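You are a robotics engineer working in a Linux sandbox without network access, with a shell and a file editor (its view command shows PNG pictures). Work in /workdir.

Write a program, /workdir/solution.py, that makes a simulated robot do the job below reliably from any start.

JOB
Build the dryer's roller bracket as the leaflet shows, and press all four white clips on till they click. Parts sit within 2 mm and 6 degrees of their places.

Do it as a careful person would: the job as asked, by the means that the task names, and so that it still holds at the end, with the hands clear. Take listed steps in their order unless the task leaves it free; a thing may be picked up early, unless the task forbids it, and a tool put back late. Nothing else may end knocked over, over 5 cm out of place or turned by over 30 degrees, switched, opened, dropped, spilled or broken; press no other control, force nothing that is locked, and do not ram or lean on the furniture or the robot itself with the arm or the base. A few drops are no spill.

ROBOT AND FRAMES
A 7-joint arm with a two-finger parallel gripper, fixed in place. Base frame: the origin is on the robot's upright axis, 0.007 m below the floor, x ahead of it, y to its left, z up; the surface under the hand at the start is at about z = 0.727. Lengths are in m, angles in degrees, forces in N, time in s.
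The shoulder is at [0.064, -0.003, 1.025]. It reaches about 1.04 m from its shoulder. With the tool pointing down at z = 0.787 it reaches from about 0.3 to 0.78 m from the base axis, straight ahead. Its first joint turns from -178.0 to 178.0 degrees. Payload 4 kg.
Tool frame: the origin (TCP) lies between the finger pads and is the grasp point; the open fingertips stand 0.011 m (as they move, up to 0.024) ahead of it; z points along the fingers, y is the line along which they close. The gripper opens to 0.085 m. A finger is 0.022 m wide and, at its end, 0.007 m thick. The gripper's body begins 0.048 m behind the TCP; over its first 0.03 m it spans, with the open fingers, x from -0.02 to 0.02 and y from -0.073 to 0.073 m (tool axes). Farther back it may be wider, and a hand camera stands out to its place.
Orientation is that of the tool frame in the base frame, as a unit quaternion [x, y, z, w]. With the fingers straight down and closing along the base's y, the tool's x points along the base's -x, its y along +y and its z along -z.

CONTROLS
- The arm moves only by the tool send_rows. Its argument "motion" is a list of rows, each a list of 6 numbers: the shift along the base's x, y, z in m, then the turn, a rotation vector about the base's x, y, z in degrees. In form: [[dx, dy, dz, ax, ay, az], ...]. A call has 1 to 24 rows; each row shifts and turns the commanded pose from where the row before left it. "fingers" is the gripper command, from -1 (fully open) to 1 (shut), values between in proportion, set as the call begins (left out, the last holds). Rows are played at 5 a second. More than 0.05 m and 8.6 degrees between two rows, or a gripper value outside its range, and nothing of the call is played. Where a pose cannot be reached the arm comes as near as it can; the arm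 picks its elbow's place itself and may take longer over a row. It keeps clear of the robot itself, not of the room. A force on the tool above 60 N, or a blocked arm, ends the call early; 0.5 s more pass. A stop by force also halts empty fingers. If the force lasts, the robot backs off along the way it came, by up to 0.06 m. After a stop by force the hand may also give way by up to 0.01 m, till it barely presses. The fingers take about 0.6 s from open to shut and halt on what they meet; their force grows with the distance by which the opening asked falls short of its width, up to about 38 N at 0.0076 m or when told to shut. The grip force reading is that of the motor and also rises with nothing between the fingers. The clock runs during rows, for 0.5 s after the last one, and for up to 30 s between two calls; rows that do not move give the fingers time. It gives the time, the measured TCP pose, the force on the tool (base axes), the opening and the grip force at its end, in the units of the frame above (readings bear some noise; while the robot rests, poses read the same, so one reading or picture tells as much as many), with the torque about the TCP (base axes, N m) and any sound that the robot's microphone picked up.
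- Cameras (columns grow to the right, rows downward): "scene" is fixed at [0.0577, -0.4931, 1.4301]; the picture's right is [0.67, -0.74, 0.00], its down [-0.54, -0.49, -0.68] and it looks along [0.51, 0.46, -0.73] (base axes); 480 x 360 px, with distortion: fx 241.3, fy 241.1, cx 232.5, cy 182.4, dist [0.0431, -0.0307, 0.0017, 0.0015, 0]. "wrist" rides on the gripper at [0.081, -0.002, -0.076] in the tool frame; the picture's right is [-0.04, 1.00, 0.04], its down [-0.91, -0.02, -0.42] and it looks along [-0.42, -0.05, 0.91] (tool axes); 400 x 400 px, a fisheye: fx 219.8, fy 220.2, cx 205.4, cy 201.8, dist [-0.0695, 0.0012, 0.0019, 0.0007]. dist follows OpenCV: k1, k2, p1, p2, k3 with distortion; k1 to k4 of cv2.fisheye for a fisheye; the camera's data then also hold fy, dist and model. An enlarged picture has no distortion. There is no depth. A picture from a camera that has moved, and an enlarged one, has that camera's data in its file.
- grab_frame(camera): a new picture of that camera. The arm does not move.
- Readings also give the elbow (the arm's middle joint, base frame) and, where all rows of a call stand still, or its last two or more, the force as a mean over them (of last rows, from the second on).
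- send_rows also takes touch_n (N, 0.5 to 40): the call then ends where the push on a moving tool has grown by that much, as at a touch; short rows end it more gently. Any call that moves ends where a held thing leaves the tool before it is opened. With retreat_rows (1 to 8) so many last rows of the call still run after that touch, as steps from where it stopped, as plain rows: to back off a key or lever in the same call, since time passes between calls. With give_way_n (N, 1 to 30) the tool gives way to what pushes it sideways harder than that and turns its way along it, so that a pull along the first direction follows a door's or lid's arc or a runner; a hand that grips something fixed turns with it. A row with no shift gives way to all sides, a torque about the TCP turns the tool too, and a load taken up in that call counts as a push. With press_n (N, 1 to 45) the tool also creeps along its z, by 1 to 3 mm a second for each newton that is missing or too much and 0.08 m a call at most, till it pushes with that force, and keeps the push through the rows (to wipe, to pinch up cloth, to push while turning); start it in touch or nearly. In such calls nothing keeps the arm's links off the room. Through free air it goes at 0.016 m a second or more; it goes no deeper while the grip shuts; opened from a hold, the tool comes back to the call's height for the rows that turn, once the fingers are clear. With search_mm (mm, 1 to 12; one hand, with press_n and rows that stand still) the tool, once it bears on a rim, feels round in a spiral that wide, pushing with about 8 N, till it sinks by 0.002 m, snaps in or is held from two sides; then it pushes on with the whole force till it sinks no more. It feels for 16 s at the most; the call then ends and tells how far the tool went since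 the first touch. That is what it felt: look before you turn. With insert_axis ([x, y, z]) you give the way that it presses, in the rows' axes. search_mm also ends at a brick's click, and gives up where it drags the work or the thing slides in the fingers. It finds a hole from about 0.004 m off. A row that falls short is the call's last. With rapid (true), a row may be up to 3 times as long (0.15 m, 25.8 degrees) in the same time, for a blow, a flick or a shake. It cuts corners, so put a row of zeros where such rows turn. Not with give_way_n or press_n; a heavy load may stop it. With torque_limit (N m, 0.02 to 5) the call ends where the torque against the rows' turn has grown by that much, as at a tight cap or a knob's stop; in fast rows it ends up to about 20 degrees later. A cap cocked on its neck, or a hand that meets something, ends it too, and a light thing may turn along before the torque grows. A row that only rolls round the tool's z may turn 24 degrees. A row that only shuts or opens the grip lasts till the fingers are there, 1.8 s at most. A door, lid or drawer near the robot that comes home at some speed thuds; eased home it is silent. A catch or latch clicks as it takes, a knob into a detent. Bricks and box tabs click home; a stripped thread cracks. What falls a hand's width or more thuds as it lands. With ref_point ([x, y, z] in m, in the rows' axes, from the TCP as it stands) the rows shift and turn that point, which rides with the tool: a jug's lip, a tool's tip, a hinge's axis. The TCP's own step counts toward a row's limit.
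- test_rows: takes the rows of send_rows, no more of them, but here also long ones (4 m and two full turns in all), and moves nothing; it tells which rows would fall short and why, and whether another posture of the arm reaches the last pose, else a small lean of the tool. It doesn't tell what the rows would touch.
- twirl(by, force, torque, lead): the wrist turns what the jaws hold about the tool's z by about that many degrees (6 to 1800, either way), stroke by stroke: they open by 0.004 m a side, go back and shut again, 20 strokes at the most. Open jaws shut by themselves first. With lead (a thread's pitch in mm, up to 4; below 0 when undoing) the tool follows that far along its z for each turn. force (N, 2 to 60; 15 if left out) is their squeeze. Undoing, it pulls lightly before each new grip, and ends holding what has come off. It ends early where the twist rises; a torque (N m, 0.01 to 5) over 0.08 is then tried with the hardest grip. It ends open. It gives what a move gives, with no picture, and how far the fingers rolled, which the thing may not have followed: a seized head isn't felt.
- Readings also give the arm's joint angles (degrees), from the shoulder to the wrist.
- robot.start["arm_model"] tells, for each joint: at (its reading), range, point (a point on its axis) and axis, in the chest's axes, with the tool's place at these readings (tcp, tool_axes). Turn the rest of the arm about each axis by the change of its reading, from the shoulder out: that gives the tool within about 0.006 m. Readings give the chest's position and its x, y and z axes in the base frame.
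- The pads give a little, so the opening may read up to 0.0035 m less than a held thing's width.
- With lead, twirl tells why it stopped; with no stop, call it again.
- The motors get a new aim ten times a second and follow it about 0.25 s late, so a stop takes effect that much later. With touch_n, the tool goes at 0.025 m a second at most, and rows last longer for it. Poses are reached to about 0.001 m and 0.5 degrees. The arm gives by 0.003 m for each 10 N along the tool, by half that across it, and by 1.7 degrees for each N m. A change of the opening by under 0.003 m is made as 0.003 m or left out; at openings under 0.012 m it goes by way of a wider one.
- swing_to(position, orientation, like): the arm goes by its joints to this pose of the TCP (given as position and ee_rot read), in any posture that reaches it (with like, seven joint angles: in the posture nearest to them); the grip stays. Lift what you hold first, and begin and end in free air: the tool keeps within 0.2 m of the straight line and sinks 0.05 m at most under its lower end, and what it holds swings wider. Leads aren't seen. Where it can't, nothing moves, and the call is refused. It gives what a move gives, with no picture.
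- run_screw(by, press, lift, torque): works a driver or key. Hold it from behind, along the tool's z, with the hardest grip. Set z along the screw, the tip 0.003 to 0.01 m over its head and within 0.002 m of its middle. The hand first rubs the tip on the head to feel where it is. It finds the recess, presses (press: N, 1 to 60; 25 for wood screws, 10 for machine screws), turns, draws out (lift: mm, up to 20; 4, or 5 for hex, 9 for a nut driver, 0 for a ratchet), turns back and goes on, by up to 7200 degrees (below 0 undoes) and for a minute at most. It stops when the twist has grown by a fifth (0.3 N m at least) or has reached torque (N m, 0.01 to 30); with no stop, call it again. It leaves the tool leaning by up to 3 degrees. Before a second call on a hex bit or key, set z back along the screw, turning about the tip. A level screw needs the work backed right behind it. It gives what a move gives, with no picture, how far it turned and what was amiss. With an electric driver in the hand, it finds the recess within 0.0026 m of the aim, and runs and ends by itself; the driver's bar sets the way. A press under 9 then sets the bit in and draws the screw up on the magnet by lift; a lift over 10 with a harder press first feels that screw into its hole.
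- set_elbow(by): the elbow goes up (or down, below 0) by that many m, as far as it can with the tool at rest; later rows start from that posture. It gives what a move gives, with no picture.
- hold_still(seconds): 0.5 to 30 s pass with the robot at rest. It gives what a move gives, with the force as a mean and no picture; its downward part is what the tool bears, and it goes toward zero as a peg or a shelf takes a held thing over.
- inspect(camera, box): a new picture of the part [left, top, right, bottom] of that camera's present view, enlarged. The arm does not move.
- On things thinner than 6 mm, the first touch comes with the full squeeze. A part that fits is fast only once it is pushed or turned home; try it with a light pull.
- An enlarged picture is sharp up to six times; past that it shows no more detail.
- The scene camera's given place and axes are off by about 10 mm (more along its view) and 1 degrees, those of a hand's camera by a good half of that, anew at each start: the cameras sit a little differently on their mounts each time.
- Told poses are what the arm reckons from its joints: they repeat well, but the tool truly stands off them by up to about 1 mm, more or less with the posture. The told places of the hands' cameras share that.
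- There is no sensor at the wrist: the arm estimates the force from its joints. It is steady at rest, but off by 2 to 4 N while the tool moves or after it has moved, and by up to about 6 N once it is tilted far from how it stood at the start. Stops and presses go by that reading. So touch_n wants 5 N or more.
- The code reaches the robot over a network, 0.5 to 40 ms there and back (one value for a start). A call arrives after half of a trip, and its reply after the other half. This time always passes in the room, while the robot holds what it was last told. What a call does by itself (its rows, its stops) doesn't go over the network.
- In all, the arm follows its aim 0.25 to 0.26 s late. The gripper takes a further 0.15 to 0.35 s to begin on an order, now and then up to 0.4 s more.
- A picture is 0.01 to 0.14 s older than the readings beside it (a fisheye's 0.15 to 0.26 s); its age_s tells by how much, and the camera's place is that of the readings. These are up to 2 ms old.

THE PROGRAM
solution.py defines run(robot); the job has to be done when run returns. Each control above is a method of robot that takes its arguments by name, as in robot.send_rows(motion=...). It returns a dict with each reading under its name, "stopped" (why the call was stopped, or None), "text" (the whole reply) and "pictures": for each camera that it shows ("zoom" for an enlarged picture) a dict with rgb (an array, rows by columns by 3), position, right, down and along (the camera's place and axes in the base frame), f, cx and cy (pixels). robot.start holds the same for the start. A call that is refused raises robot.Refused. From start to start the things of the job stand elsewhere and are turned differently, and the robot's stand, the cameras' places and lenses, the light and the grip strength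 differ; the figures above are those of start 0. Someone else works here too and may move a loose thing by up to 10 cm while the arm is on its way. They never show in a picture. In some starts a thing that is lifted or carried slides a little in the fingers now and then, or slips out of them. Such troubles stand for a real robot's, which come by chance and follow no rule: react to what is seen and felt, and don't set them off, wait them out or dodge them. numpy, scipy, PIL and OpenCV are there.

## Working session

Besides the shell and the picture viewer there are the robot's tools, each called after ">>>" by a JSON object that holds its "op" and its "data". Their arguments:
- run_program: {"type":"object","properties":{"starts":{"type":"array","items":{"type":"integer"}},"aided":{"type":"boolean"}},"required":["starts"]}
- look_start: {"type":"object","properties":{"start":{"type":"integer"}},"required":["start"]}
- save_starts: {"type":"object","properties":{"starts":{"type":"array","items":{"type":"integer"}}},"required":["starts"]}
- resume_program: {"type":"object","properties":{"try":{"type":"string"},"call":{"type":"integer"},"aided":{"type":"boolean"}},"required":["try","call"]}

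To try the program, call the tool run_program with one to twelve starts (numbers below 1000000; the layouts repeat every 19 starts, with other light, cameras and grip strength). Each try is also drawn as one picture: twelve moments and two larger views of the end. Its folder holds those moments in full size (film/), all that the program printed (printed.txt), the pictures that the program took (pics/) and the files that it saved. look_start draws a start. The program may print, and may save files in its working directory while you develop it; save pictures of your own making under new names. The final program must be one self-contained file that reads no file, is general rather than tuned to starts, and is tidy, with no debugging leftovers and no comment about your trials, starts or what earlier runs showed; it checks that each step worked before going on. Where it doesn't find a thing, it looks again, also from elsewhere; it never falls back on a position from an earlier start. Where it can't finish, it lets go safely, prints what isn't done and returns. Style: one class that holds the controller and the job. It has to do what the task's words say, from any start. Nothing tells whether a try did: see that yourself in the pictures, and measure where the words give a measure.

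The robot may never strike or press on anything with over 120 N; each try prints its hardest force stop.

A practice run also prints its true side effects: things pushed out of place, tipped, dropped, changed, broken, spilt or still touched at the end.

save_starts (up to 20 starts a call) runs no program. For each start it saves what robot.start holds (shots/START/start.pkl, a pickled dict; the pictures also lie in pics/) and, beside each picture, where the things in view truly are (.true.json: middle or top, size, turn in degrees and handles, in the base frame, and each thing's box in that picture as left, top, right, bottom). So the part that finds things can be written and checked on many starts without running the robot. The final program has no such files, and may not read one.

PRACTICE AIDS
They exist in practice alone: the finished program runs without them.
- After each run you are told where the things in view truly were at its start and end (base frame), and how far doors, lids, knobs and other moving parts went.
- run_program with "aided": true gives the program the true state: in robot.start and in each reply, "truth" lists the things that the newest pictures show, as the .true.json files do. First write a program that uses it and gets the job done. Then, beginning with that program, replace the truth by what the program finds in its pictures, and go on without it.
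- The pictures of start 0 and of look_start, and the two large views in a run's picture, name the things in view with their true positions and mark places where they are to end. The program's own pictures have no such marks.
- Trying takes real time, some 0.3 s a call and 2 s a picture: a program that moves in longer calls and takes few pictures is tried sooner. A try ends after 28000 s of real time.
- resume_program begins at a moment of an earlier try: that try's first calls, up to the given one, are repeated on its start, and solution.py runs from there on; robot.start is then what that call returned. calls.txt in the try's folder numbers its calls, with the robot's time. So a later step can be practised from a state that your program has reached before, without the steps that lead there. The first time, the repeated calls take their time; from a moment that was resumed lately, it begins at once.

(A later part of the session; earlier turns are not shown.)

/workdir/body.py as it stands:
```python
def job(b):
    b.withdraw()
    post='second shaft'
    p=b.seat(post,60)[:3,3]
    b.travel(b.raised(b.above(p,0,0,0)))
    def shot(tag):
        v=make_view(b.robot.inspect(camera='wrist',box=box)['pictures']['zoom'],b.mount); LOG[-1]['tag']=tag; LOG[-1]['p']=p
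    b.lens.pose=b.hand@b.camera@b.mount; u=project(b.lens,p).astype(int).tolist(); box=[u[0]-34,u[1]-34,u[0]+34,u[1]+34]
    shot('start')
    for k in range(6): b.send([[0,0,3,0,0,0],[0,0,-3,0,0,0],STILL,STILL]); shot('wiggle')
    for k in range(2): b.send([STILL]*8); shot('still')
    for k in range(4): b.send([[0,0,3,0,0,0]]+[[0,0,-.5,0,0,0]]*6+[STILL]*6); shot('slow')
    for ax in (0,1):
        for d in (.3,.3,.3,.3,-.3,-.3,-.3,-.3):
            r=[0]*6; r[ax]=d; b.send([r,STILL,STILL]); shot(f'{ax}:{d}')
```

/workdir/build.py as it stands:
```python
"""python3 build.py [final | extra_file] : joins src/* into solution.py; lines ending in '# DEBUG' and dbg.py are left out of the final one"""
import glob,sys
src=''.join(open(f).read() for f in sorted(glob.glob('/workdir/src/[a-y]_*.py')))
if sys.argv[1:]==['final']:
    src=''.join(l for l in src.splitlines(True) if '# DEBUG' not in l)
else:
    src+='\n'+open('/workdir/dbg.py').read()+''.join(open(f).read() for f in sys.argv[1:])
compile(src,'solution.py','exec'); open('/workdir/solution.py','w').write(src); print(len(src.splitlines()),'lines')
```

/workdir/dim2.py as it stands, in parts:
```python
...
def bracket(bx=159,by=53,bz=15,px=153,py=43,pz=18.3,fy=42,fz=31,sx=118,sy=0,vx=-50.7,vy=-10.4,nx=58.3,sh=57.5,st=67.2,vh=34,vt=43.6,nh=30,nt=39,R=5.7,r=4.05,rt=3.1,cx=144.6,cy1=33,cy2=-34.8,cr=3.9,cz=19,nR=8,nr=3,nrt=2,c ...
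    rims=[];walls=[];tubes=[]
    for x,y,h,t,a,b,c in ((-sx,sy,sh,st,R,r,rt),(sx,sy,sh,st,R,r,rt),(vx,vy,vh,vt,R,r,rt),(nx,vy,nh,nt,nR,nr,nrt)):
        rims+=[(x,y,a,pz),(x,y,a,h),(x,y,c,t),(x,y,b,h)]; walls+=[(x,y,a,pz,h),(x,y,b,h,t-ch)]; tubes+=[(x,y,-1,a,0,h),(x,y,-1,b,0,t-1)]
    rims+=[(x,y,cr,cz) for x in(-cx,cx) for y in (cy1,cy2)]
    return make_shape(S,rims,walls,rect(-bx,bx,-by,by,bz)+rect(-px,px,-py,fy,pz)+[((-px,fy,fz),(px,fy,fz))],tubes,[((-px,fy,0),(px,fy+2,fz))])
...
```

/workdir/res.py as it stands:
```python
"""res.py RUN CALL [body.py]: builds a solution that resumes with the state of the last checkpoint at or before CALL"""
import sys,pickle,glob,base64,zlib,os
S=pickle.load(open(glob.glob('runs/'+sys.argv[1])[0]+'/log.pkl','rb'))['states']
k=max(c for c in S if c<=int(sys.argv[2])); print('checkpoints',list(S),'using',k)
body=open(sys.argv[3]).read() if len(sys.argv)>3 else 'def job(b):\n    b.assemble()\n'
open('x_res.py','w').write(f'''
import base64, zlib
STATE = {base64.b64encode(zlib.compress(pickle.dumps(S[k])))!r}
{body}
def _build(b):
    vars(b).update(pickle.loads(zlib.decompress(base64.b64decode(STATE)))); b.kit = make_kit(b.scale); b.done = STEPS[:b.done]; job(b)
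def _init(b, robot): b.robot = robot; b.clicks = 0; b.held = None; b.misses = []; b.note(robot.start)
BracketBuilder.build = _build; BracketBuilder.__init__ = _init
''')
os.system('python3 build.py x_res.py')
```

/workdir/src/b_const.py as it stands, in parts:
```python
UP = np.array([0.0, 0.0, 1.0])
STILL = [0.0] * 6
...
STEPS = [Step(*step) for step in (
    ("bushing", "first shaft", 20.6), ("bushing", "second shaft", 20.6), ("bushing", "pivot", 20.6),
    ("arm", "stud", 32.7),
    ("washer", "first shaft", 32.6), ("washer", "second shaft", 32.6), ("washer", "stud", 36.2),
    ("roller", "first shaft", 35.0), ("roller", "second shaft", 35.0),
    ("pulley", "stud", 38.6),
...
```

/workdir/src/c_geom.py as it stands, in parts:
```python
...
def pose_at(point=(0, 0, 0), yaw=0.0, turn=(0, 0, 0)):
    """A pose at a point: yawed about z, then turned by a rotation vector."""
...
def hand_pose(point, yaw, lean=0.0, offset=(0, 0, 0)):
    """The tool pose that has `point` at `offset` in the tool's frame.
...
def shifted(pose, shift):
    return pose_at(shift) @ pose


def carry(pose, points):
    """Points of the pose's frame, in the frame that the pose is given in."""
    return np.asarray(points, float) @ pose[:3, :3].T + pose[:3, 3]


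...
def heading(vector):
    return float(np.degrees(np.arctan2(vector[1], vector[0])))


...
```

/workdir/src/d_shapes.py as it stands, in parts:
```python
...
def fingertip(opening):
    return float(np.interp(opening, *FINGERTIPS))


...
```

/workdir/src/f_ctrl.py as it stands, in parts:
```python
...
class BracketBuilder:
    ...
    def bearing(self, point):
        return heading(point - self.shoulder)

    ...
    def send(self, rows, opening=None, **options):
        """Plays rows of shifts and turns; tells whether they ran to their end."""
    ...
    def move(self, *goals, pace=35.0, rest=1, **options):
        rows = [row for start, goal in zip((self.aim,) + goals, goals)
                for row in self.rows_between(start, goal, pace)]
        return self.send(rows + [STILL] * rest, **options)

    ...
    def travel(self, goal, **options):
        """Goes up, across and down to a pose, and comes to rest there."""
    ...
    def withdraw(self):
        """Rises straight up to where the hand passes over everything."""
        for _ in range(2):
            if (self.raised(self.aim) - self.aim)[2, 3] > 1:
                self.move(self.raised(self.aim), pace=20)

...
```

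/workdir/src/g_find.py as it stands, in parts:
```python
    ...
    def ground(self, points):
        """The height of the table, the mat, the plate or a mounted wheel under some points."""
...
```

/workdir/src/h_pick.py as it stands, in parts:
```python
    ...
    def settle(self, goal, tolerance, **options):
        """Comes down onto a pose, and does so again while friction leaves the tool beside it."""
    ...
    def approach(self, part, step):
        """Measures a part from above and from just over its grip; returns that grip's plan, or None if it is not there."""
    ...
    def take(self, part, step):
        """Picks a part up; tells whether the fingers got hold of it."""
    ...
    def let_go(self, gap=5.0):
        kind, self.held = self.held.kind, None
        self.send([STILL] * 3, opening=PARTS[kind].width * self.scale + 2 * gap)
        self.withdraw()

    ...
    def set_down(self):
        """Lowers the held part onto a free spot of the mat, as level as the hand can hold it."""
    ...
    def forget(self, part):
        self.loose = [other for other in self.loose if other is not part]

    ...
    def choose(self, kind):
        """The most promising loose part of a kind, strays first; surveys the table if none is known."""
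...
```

```bash
cd /workdir && cat > j.py <<'EOF'
def job(b):
    step = STEPS[4]; b.aim = b.hand; w = 27 * b.scale
    for place in (0, 1):
      part = b.choose('washer'); b.take(part, step)
      if place: b.set_down()
      else:
        g = hand_pose(carry(b.bracket, (5, -5, 21.5 * b.scale)), b.bearing(b.bracket[:3, 3]), 0, (0, 0, fingertip(w))); b.travel(shifted(g, 20 * UP)); b.move(g, pace=6, touch_n=8)
      part.pose = pose_at((*b.hand[:2, 3], b.ground(b.hand[:3, 3]))); b.let_go(); b.loose.append(part)
      try:
       for style in ('plain', 'near', 'press'):
        print(style, end=' ')
        for dz in ((1.2, .8, .4, 0, -.6, -1.5) if style != 'press' else (3, 8)):
            plan = b.approach(part, step)
            z = float(b.ground(part.pose[:3, 3]))
            goal = hand_pose((*part.pose[:2, 3], z + (dz if style != 'press' else 0)), heading((part.pose @ plan.grip)[:3, 0]), 0, (0, 0, fingertip(w)))
            b.move(shifted(goal, 8 * UP), opening=w + (5 if style != 'plain' else 16), rest=3); b.settle(goal, .8)
            z0 = b.hand[2, 3]
            if style == 'press': b.send([STILL] * 5, press_n=dz); z0 = b.hand[2, 3]; b.send([STILL] * 5, opening=w - 10, press_n=dz); b.aim = b.hand
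            else: b.send([STILL] * 4, opening=w - 10)
            o1, z1 = b.opening - w, b.hand[2, 3]
            b.move(shifted(goal, 10 * UP), pace=5, rest=4); o2 = b.opening - w
            b.move(shifted(goal, 1.5 * UP), pace=5); b.send([STILL] * 3, opening=w + 10); b.withdraw()
            print('%s:%.1f/%.1f %s' % (dz, z0 - z - fingertip(w), z1 - z - fingertip(w), 'OK' if o2 > -4 else 'slip' if o1 > -4 else 'miss'), end=' | ')
        print('seen', round(part.pose[2, 3] - z, 1))
      except Exception as e: print(repr(e))
      b.forget(part)
EOF
python3 res.py 022_start211 48 j.py | cut -c1-50
```

```text
1574 lines
checkpoints [48, 74, 99, 124, 159, 187, 212, 237, 
```

>>> {"op": "resume_program", "data": {"try": "022_start211", "call": 48, "aided": true}}

```text
start 211: the program ran to its end; ended at 500 s after 287 calls; force stops 1, the hardest at 60 N; side effects: none; picture: runs/026_start211/film.png
truly, at the start (base frame, m): dryer roller bracket middle [0.66, 0.132, 0.759], turned -107.0 degrees; bronze bushing middle [0.444, 0.285, 0.72], turned -172.0 degrees; red fiber washer middle [0.529, 0.321, 0.736], turned -95.0 degrees; black drum roller middle [0.438, 0.503, 0.725], turned 29.0 degrees; red fiber washer middle [0.528, 0.384, 0.736], turned 114.0 degrees; bronze bushing middle [0.419, 0.144, 0.72], turned -104.0 degrees; red fiber washer middle [0.537, -0.074, 0.736], turned -85.0 degrees; black drum roller middle [0.587, -0.221, 0.736], turned 106.0 degrees; red fiber washer middle [0.537, -0.135, 0.736], turned 105.0 degrees; bronze bushing middle [0.513, 0.241, 0.731], turned -104.0 degrees; idler arm middle [0.543, 0.121, 0.75], turned 85.0 degrees; red fiber washer middle [0.531, 0.257, 0.736], turned 68.0 degrees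; yellow idler pulley middle [0.452, -0.012, 0.724], turned 166.0 degrees; white retaining clip middle [0.593, 0.382, 0.736], turned -87.0 degrees; white retaining clip middle [0.603, -0.13, 0.736], turned -62.0 degrees; white retaining clip middle [0.523, 0.447, 0.736], turned -67.0 degrees
truly, at the end (base frame, m): dryer roller bracket middle [0.66, 0.132, 0.759], turned -107.0 degrees; bronze bushing middle [0.444, 0.285, 0.72], turned -172.0 degrees; red fiber washer middle [0.72, -0.045, 0.727], turned -127.0 degrees; black drum roller middle [0.438, 0.503, 0.725], turned 29.0 degrees; red fiber washer middle [0.528, 0.384, 0.736], turned 114.0 degrees; bronze bushing middle [0.419, 0.144, 0.72], turned -104.0 degrees; red fiber washer middle [0.537, -0.074, 0.736], turned -85.0 degrees; black drum roller middle [0.587, -0.221, 0.736], turned 106.0 degrees; red fiber washer middle [0.67, 0.075, 0.747], turned 179.0 degrees; bronze bushing middle [0.513, 0.241, 0.731], turned -104.0 degrees; idler arm middle [0.543, 0.121, 0.75], turned 85.0 degrees; red fiber washer middle [0.531, 0.257, 0.736], turned 68.0 degrees; yellow idler pulley middle [0.452, -0.012, 0.724], turned 166.0 degrees; white retaining clip middle [0.593, 0.382, 0.736], turned -87.0 degrees; white retaining clip middle [0.603, -0.13, 0.736], turned -62.0 degrees; white retaining clip middle [0.523, 0.447, 0.736], turned -67.0 degrees
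plain 1.2:0.8/3.0 miss | 0.8:0.4/3.0 miss | 0.4:0.3/2.9 miss | 0:-0.3/2.8 miss | -0.6:-0.7/2.9 miss | -1.5:-1.2/0.6 slip | seen 0.3
near 1.2:0.7/3.1 miss | 0.8:0.2/3.1 miss | 0.4:0.2/0.7 OK | AttributeError("'NoneType' object has no attribute 'grip'")
plain 1.2:1.1/2.6 miss | 0.8:1.2/2.6 miss | 0.4:0.6/2.6 miss | 0:0.2/2.6 miss | -0.6:-0.2/0.1 OK | -1.5:-1.3/0.0 OK | seen -0.3
near 1.2:1.2/2.5 miss | 0.8:0.7/3.0 miss | 0.4:0.4/2.5 miss | 0:-0.4/2.6 miss | -0.6:-0.1/2.5 miss | -1.5:-0.5/0.2 OK | seen 0.1
press 3:-0.6/0.0 OK | 8:-0.4/2.8 miss | seen -0.3
built 499
```

```bash
cd /workdir && grep -B2 -m1 "stopped in" runs/026_start211/moves.txt | sed 's/  */ /g' | cut -c1-230; python3 - <<'EOF'
s=open('j.py').read()
s=s.replace("('plain', 'near', 'press')","('plain', 'soft', 'steps')").replace("((1.2, .8, .4, 0, -.6, -1.5) if style != 'press' else (3, 8))","((-2, -3.5, -5, -7) if style == 'plain' else (.5, 0, -.6, -1.5, -3.5))")
s=s.replace("(5 if style != 'plain' else 16)","11")
s=s.replace("""            else: b.send([STILL] * 4, opening=w - 10)
""","""            else:
                for o in dict(plain=[-10], soft=[-2], steps=[7.5, 4.3, 1.1, -2.1])[style]: b.send([STILL] * 4, opening=w + o)
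""")
s=s.replace("b.move(shifted(goal, 1.5 * UP), pace=5)","b.move(shifted(goal, (2.5 - dz) * UP), pace=5)").replace("shifted(goal, 10 * UP)","shifted(goal, (10 - dz) * UP)").replace("b.settle(goal, .8)","b.settle(shifted(goal, (1 - dz) * UP), .8); b.move(goal, pace=3, rest=2)").replace("shifted(goal, 8 * UP)","shifted(goal, (8 - dz) * UP)")
open('j.py','w').write(s)
EOF
python3 res.py 022_start211 48 j.py | cut -c1-50
```

```text
75 job<_build<<module> 4 [0. 0. 0.] {'fingers': 0.6376461326495956} [658. 153.3 769.5] F [-0.5, 1.2, 3.2] op 24.5 43.4 [13 58 -3 66 3 56 29] 
76 job<_build 7 [ 0. 0. 10.] [657.9 152.2 776.8] F [-1.6, 0.7, -1.0] op 12.4 0.1 [13 57 -3 66 3 57 29] 
77 job<_build 3 [ 0. 0. -8.5] [658.1 152.2 776.5] F [-1.6, 0.7, -0.4] op 13.3 0.0 [13 57 -3 66 3 57 29] ['stopped in row 1: the held thing left the tool; the commanded pose is now the measured one']
1575 lines
checkpoints [48, 74, 99, 124, 159, 187, 212, 237, 
```

>>> {"op": "resume_program", "data": {"try": "022_start211", "call": 48, "aided": true}}

```text
start 211: the program ran to its end; ended at 644 s after 397 calls; force stops 2, the hardest at 60 N; side effects: none; picture: runs/027_start211/film.png
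truly, at the start (base frame, m): dryer roller bracket middle [0.66, 0.132, 0.759], turned -107.0 degrees; bronze bushing middle [0.444, 0.285, 0.72], turned -172.0 degrees; red fiber washer middle [0.529, 0.321, 0.736], turned -95.0 degrees; black drum roller middle [0.438, 0.503, 0.725], turned 29.0 degrees; red fiber washer middle [0.528, 0.384, 0.736], turned 114.0 degrees; bronze bushing middle [0.419, 0.144, 0.72], turned -104.0 degrees; red fiber washer middle [0.537, -0.074, 0.736], turned -85.0 degrees; black drum roller middle [0.587, -0.221, 0.736], turned 106.0 degrees; red fiber washer middle [0.537, -0.135, 0.736], turned 105.0 degrees; bronze bushing middle [0.513, 0.241, 0.731], turned -104.0 degrees; idler arm middle [0.543, 0.121, 0.75], turned 85.0 degrees; red fiber washer middle [0.531, 0.257, 0.736], turned 68.0 degrees; yellow idler pulley middle [0.452, -0.012, 0.724], turned 166.0 degrees; white retaining clip middle [0.593, 0.382, 0.736], turned -87.0 degrees; white retaining clip middle [0.603, -0.13, 0.736], turned -62.0 degrees; white retaining clip middle [0.523, 0.447, 0.736], turned -67.0 degrees
truly, at the end (base frame, m): dryer roller bracket middle [0.66, 0.132, 0.759], turned -107.0 degrees; bronze bushing middle [0.444, 0.285, 0.72], turned -172.0 degrees; red fiber washer middle [0.721, -0.046, 0.727], turned -133.0 degrees; black drum roller middle [0.438, 0.503, 0.725], turned 29.0 degrees; red fiber washer middle [0.528, 0.384, 0.736], turned 114.0 degrees; bronze bushing middle [0.419, 0.144, 0.72], turned -104.0 degrees; red fiber washer middle [0.537, -0.074, 0.736], turned -85.0 degrees; black drum roller middle [0.587, -0.221, 0.736], turned 106.0 degrees; red fiber washer middle [0.654, 0.123, 0.747], turned 124.0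 degrees; bronze bushing middle [0.513, 0.241, 0.731], turned -104.0 degrees; idler arm middle [0.543, 0.121, 0.75], turned 85.0 degrees; red fiber washer middle [0.531, 0.257, 0.736], turned 68.0 degrees; yellow idler pulley middle [0.452, -0.012, 0.724], turned 166.0 degrees; white retaining clip middle [0.593, 0.382, 0.736], turned -87.0 degrees; white retaining clip middle [0.603, -0.13, 0.736], turned -62.0 degrees; white retaining clip middle [0.523, 0.447, 0.736], turned -67.0 degrees
plain -2:-0.6/2.8 miss | -3.5:-0.3/3.1 miss | -5:-0.6/0.5 OK | -7:-0.6/0.6 OK | seen -0.2
soft 0.5:-0.1/2.2 OK | 0:-0.1/2.2 OK | -0.6:-0.7/2.7 OK | -1.5:-0.8/2.8 OK | -3.5:-0.7/2.6 OK | seen 0.1
steps 0.5:-0.3/2.7 OK | 0:-0.2/2.7 OK | -0.6:-0.8/2.7 OK | -1.5:-0.6/2.7 OK | -3.5:-0.6/2.8 OK | seen 0.3
plain -2:-1.0/2.6 miss | -3.5:-1.1/2.7 miss | -5:-1.0/0.0 OK | -7:-1.2/0.1 slip | seen -0.4
soft 0.5:1.1/1.6 OK | 0:-0.2/-0.1 OK | -0.6:-0.9/0.0 OK | -1.5:-0.6/0.0 OK | -3.5:-1.0/0.0 slip | seen -0.2
steps 0.5:1.0/1.7 OK | 0:0.3/1.8 OK | -0.6:0.3/2.4 OK | -1.5:-1.1/2.2 miss | -3.5:-1.0/2.3 OK | seen -0.7
built 643
```

```bash
cd /workdir && python3 - <<'EOF'
import re
rows=[]
for l in open('runs/027_start211/moves.txt'):
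    m=re.match(r'(\d+) (\w+)\S* (\d+) \[([^\]]*)\] (\{.*?\})? ?\[([^\]]*)\] F \[([^\]]*)\] op (\S+) (\S+) \[[^\]]*\] ?(.*)',l)
    if m and m[2]=='job': rows.append((int(m[1]),int(m[3]),float(m[4].split()[2]),bool(m[5]),float(m[6].split()[2]),float(m[7].split(',')[2]),float(m[8]),float(m[9]),m[10]))
    if 'stopped in' in l or 'above' in l: print(re.sub(' +',' ',l)[:60], l[l.find('stopped'):][:90].strip())
line=''
for n,k,dz,f,z,F,op,g,t in rows:
    if f and k==4 and dz==0: line+=f' z{z%100:.1f},o{op:.1f},g{g:.0f},F{F:.0f}'
    elif dz>9 and line: print(n,line,f'-> o{op} g{g:.0f}'); line=''
EOF
```

```text
33 job<_build<<module> 4 [0. 0. 0.] {'fingers': 0.6376461326 stopped in row 2: the held thing left the tool; the commanded pose is now the measured one
95 job<_build<<module> 4 [0. 0. 0.] {'fingers': 0.4494108385 stopped in row 1: the held thing left the tool; the commanded pose is now the measured one
107 job<_build<<module> 4 [0. 0. 0.] {'fingers': 0.449410838 stopped in row 1: the force on the tool passed its limit at 60 N (the readings are from af
120 job<_build<<module> 4 [0. 0. 0.] {'fingers': 0.449410838 stopped in row 4: the held thing left the tool; the commanded pose is now the measured one
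150 job<_build<<module> 4 [0. 0. 0.] {'fingers': 0.451763779 stopped in row 4: the held thing left the tool; the commanded pose is now the measured one
166 job<_build 7 [ 0. 0. 10.6] [653.5 119.6 778.9] F [0.7, 0 stopped in row 4: the held thing left the tool; the commanded pose is now the measured one
181 job<_build 7 [ 0. 0. 11.5] [654.1 118.6 778.7] F [-0.2,  stopped in row 4: the held thing left the tool; the commanded pose is now the measured one
195 job<_build<<module> 4 [0. 0. 0.] {'fingers': 0.451763779 stopped in row 3: the force on the tool passed its limit at 60 N (the readings are from af
233 job<_build<<module> 4 [0. 0. 0.] {'fingers': 0.637646132 stopped in row 3: the held thing left the tool; the commanded pose is now the measured one
258 job<_build 8 [ 0. 0. 17.] [719.4 -55.6 756.6] F [0.7, 0. stopped in row 4: the held thing left the tool; the commanded pose is now the measured one
318 job<_build 7 [ 0. 0. 13.5] [719.3 -48.7 760. ] F [-1.0,  stopped in row 7: the held thing left the tool; the commanded pose is now the measured one
362 job<_build<<module> 4 [0. 0. 0.] {'fingers': 0.451763779 stopped in row 4: the held thing left the tool; the commanded pose is now the measured one
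378 job<_build 7 [ 0. 0. 11.5] [720. -47.1 759.2] F [0.0, -0 stopped in row 4: the held thing left the tool; the commanded pose is now the measured one
393 job<_build 7 [ 0. 0. 13.5] [720.4 -46.8 759.9] F [-0.4,  stopped in row 4: the held thing left the tool; the commanded pose is now the measured one
22  z71.7,o15.1,g0,F7 -> o15.1 g0
47  z72.0,o15.1,g0,F1 z69.4,o25.2,g37,F8 -> o25.2 g36
59  z69.5,o25.2,g35,F11 -> o25.2 g35
71  z71.1,o24.0,g0,F4 -> o24.0 g0
84  z71.1,o24.0,g0,F3 -> o24.0 g0
136  z71.6,o24.0,g0,F-0 z71.7,o20.4,g0,F3 z71.5,o24.0,g0,F1 z68.7,o32.8,g0,F0 z68.9,o29.9,g0,F1 z69.1,o26.9,g0,F2 z71.6,o23.6,g0,F4 -> o23.6 g0
166  z68.8,o32.8,g0,F0 z69.1,o29.6,g0,F0 z69.2,o26.9,g0,F1 z71.6,o23.6,g0,F1 z68.5,o32.8,g0,F1 z68.9,o29.6,g0,F0 z69.1,o26.9,g0,F2 z71.6,o21.3,g2,F6 -> o23.1 g0
181  z68.8,o31.3,g0,F4 z69.0,o30.4,g0,F5 z69.1,o26.4,g0,F5 z71.6,o20.1,g0,F8 -> o23.1 g0
221  z68.7,o32.5,g1,F5 z69.2,o28.4,g1,F5 z69.4,o25.2,g2,F7 z71.7,o19.6,g0,F2 z52.1,o16.0,g0,F7 -> o16.0 g0
246  z52.2,o16.0,g0,F2 z49.5,o24.8,g38,F7 -> o24.8 g38
258  z49.6,o24.5,g43,F9 -> o13.6 g0
270  z51.1,o23.6,g0,F3 -> o23.6 g0
282  z49.4,o24.5,g4,F1 -> o24.5 g4
294  z49.5,o24.5,g4,F2 -> o24.5 g4
306  z49.5,o24.5,g4,F1 -> o24.5 g4
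318  z49.5,o24.5,g4,F5 -> o17.2 g0
333  z50.4,o33.7,g0,F0 z50.4,o29.6,g0,F0 z50.4,o26.4,g0,F0 z51.2,o23.6,g0,F3 -> o23.6 g0
348  z49.8,o33.7,g0,F-0 z49.8,o29.6,g0,F0 z49.9,o26.4,g0,F-0 z51.3,o23.1,g0,F3 -> o23.1 g0
378  z49.8,o33.2,g0,F-0 z49.8,o29.9,g0,F0 z49.8,o26.0,g0,F0 z51.9,o23.6,g0,F0 z48.8,o32.5,g0,F4 z49.1,o29.6,g0,F4 z49.3,o26.4,g0,F4 z51.7,o21.3,g2,F7 -> o20.4 g0
393  z48.9,o32.5,g0,F5 z49.4,o29.6,g1,F6 z49.7,o26.9,g0,F6 z51.8,o20.1,g1,F9 -> o22.8 g0
```

```bash
cd /workdir && ls && wc -l src/*.py && cat src/a_head.py src/b_const.py
```

```text
M0.npy
aim0.py
aim1.py
body.py
build.py
cal0.py
cal1.py
col0.py
dbg.py
det0.py
det1.py
det2.py
dev.py
dim0.py
dim1.py
dim2.py
e1.py
e10.py
e11.py
e12.py
e2.py
e3.py
e4.py
e5.py
e6.py
e7.py
e8.py
e9.py
ed.py
ex_base.py
j.py
jt.py
lg.py
lst.py
m0.npy
mont.py
pics
pv.py
res.py
runs
sh2.py
shots
show.py
solution.py
src
src_014
src_016
src_022
st.py
start0
summ.py
t1.py
t2.py
t_clip.py
t_col.py
t_pul.py
t_red.py
t_tip.py
v
x_collect.py
x_drop.py
x_res.py
   18 src/a_head.py
   65 src/b_const.py
  351 src/c_geom.py
  127 src/d_shapes.py
   97 src/e_detect.py
  231 src/f_ctrl.py
  178 src/g_find.py
  254 src/h_pick.py
  176 src/i_place.py
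 1497 total
"""Builds the dryer's roller bracket as its leaflet shows.

The wrist camera is first calibrated against a washer. The parts are then found in
plan views of the table, measured from close by fitting their edges, measured once
more in the hand, lowered onto their posts and checked there.

Lengths are in mm and angles in degrees. Poses are 4 x 4 matrices.
"""
from collections import namedtuple
from functools import cache
from types import SimpleNamespace

import cv2
import numpy as np
from scipy import ndimage
from scipy.optimize import least_squares
from scipy.spatial.transform import Rotation

UP = np.array([0.0, 0.0, 1.0])
STILL = [0.0] * 6
EDGE_STEP = 1.2  # the change of contrast per pixel that counts as half an edge
FAINT, FOUND, CLEAR, SURE = 0.35, 0.45, 0.53, 0.7  # shares of a model's outline that a picture has to show

MAT_HEIGHT_GUESS = 735.0
TRAVEL_HEIGHT = 88.0  # of the fingertips above the mat
FULL_OPENING = 85.0
FINGER_HALF_WIDTH = 11.0
CAMERA_BOX = ((30, -32, -150), (104, 32, -62))
MOST_LEAN = 32.0  # of the fingers against a part that is to be mounted
MOST_ELBOW_DRIFT = 35.0  # of the third joint, before the arm is straightened up
TURN_OVER_LEAN = 70.0  # of the fingers against a clip that is to be laid on its other face
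CLIP_FORCE = 42.0  # N; pressing ends once the push has passed this
REGRIP_COST = 40.0
FINGERTIPS = ((0, 13, 26, 43, 58, 72, 85), (24.0, 24.1, 23.7, 21.9, 19.2, 15.5, 10.8))  # opening: reach

# The kit's measures, to be multiplied by the scale that calibration finds.
MAT_THICKNESS = 12.0
MAT_LENGTH = 791.3
MAT_RIM = 4.0
PLATE_HEIGHT = 20.6
BRACKET_HALF = np.array([165.0, 55.0])
TIP_LENGTH = 9.2

# For each part: how high it is laid out on its peg, a radius at which its colour shows,
# its width in the grip, how far above its foot the fingertips then are, and the turn
# after which it looks the same again (0 if it is round).
PARTS = dict(
    arm=SimpleNamespace(radius=88.0, height=36.0, peg=8.0, face=11.0, width=12.0, bite=5.5, period=360),
    roller=SimpleNamespace(radius=29.0, height=22.0, peg=0.0, face=25.0, width=58.0, bite=5.0, period=0),
    pulley=SimpleNamespace(radius=24.5, height=20.0, peg=0.0, face=22.5, width=49.0, bite=3.0, period=0),
    washer=SimpleNamespace(radius=13.5, height=2.4, peg=10.0, face=10.5, width=27.0, bite=-3.0, period=0),
    clip=SimpleNamespace(radius=17.0, height=6.0, peg=8.0, face=6.8, width=26.2, bite=-1.5, period=120),
    bushing=SimpleNamespace(radius=10.5, height=12.0, peg=0.0, face=8.8, width=21.0, bite=2.0, period=0))

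# Places on the bracket, whose y points to its flange, and heights of foot and shoulder.
POSTS = {
    "first shaft": SimpleNamespace(x=-122, y=0, foot=20.6, shoulder=60.6, radius=5.95, tip=4.15),
    "second shaft": SimpleNamespace(x=122, y=0, foot=20.6, shoulder=60.6, radius=5.95, tip=4.15),
    "pivot": SimpleNamespace(x=-52, y=-12, foot=20.6, shoulder=36.8, radius=5.95, tip=4.15),
    "stop pin": SimpleNamespace(x=62, y=-12, foot=20.6, shoulder=32.9, radius=7.95, tip=2.95),
    "stud": SimpleNamespace(x=20, y=-12, foot=36.2, shoulder=59.5, radius=5.95, tip=4.15)}

# The leaflet's steps: the part, where it goes, and the height of its foot there.
Step = namedtuple("Step", "kind post height")
STEPS = [Step(*step) for step in (
    ("bushing", "first shaft", 20.6), ("bushing", "second shaft", 20.6), ("bushing", "pivot", 20.6),
    ("arm", "stud", 32.7),
    ("washer", "first shaft", 32.6), ("washer", "second shaft", 32.6), ("washer", "stud", 36.2),
    ("roller", "first shaft", 35.0), ("roller", "second shaft", 35.0),
    ("pulley", "stud", 38.6),
    ("washer", "first shaft", 57.0), ("washer", "second shaft", 57.0),
    ("clip", "first shaft", 60.7), ("clip", "second shaft", 60.7),
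    ("clip", "pivot", 36.9), ("clip", "stud", 59.6))]

# Roll and lean of the hand, and where the washer then lies in the tool's frame.
CALIBRATION_VIEWS = (
    (0, 0, (50, 0, 150)), (0, 0, (0, 0, 80)), (-100, 0, (0, 0, 80)), (100, 0, (0, 0, 80)),
    (1, 0, (80, 0, 80)), (0, 0, (30, 60, 80)), (0, 0, (30, -60, 80)), (0, 28, (0, 0, 90)),
    (0, -18, (0, 0, 85)))

# Places to look down on, in the mat's frame, whose y points away from the robot.
NEAR_SURVEY = [(x, -170) for x in (-400, -200, 0, 200, 380)] + [(x, 30) for x in (340, 160, -20, -200, -390)]
FAR_SURVEY = [(-100, 210), (-350, 210), (-580, 30), (-580, -170)] + [(x, -350) for x in (-400, -180, 40, 260, 480)]
```

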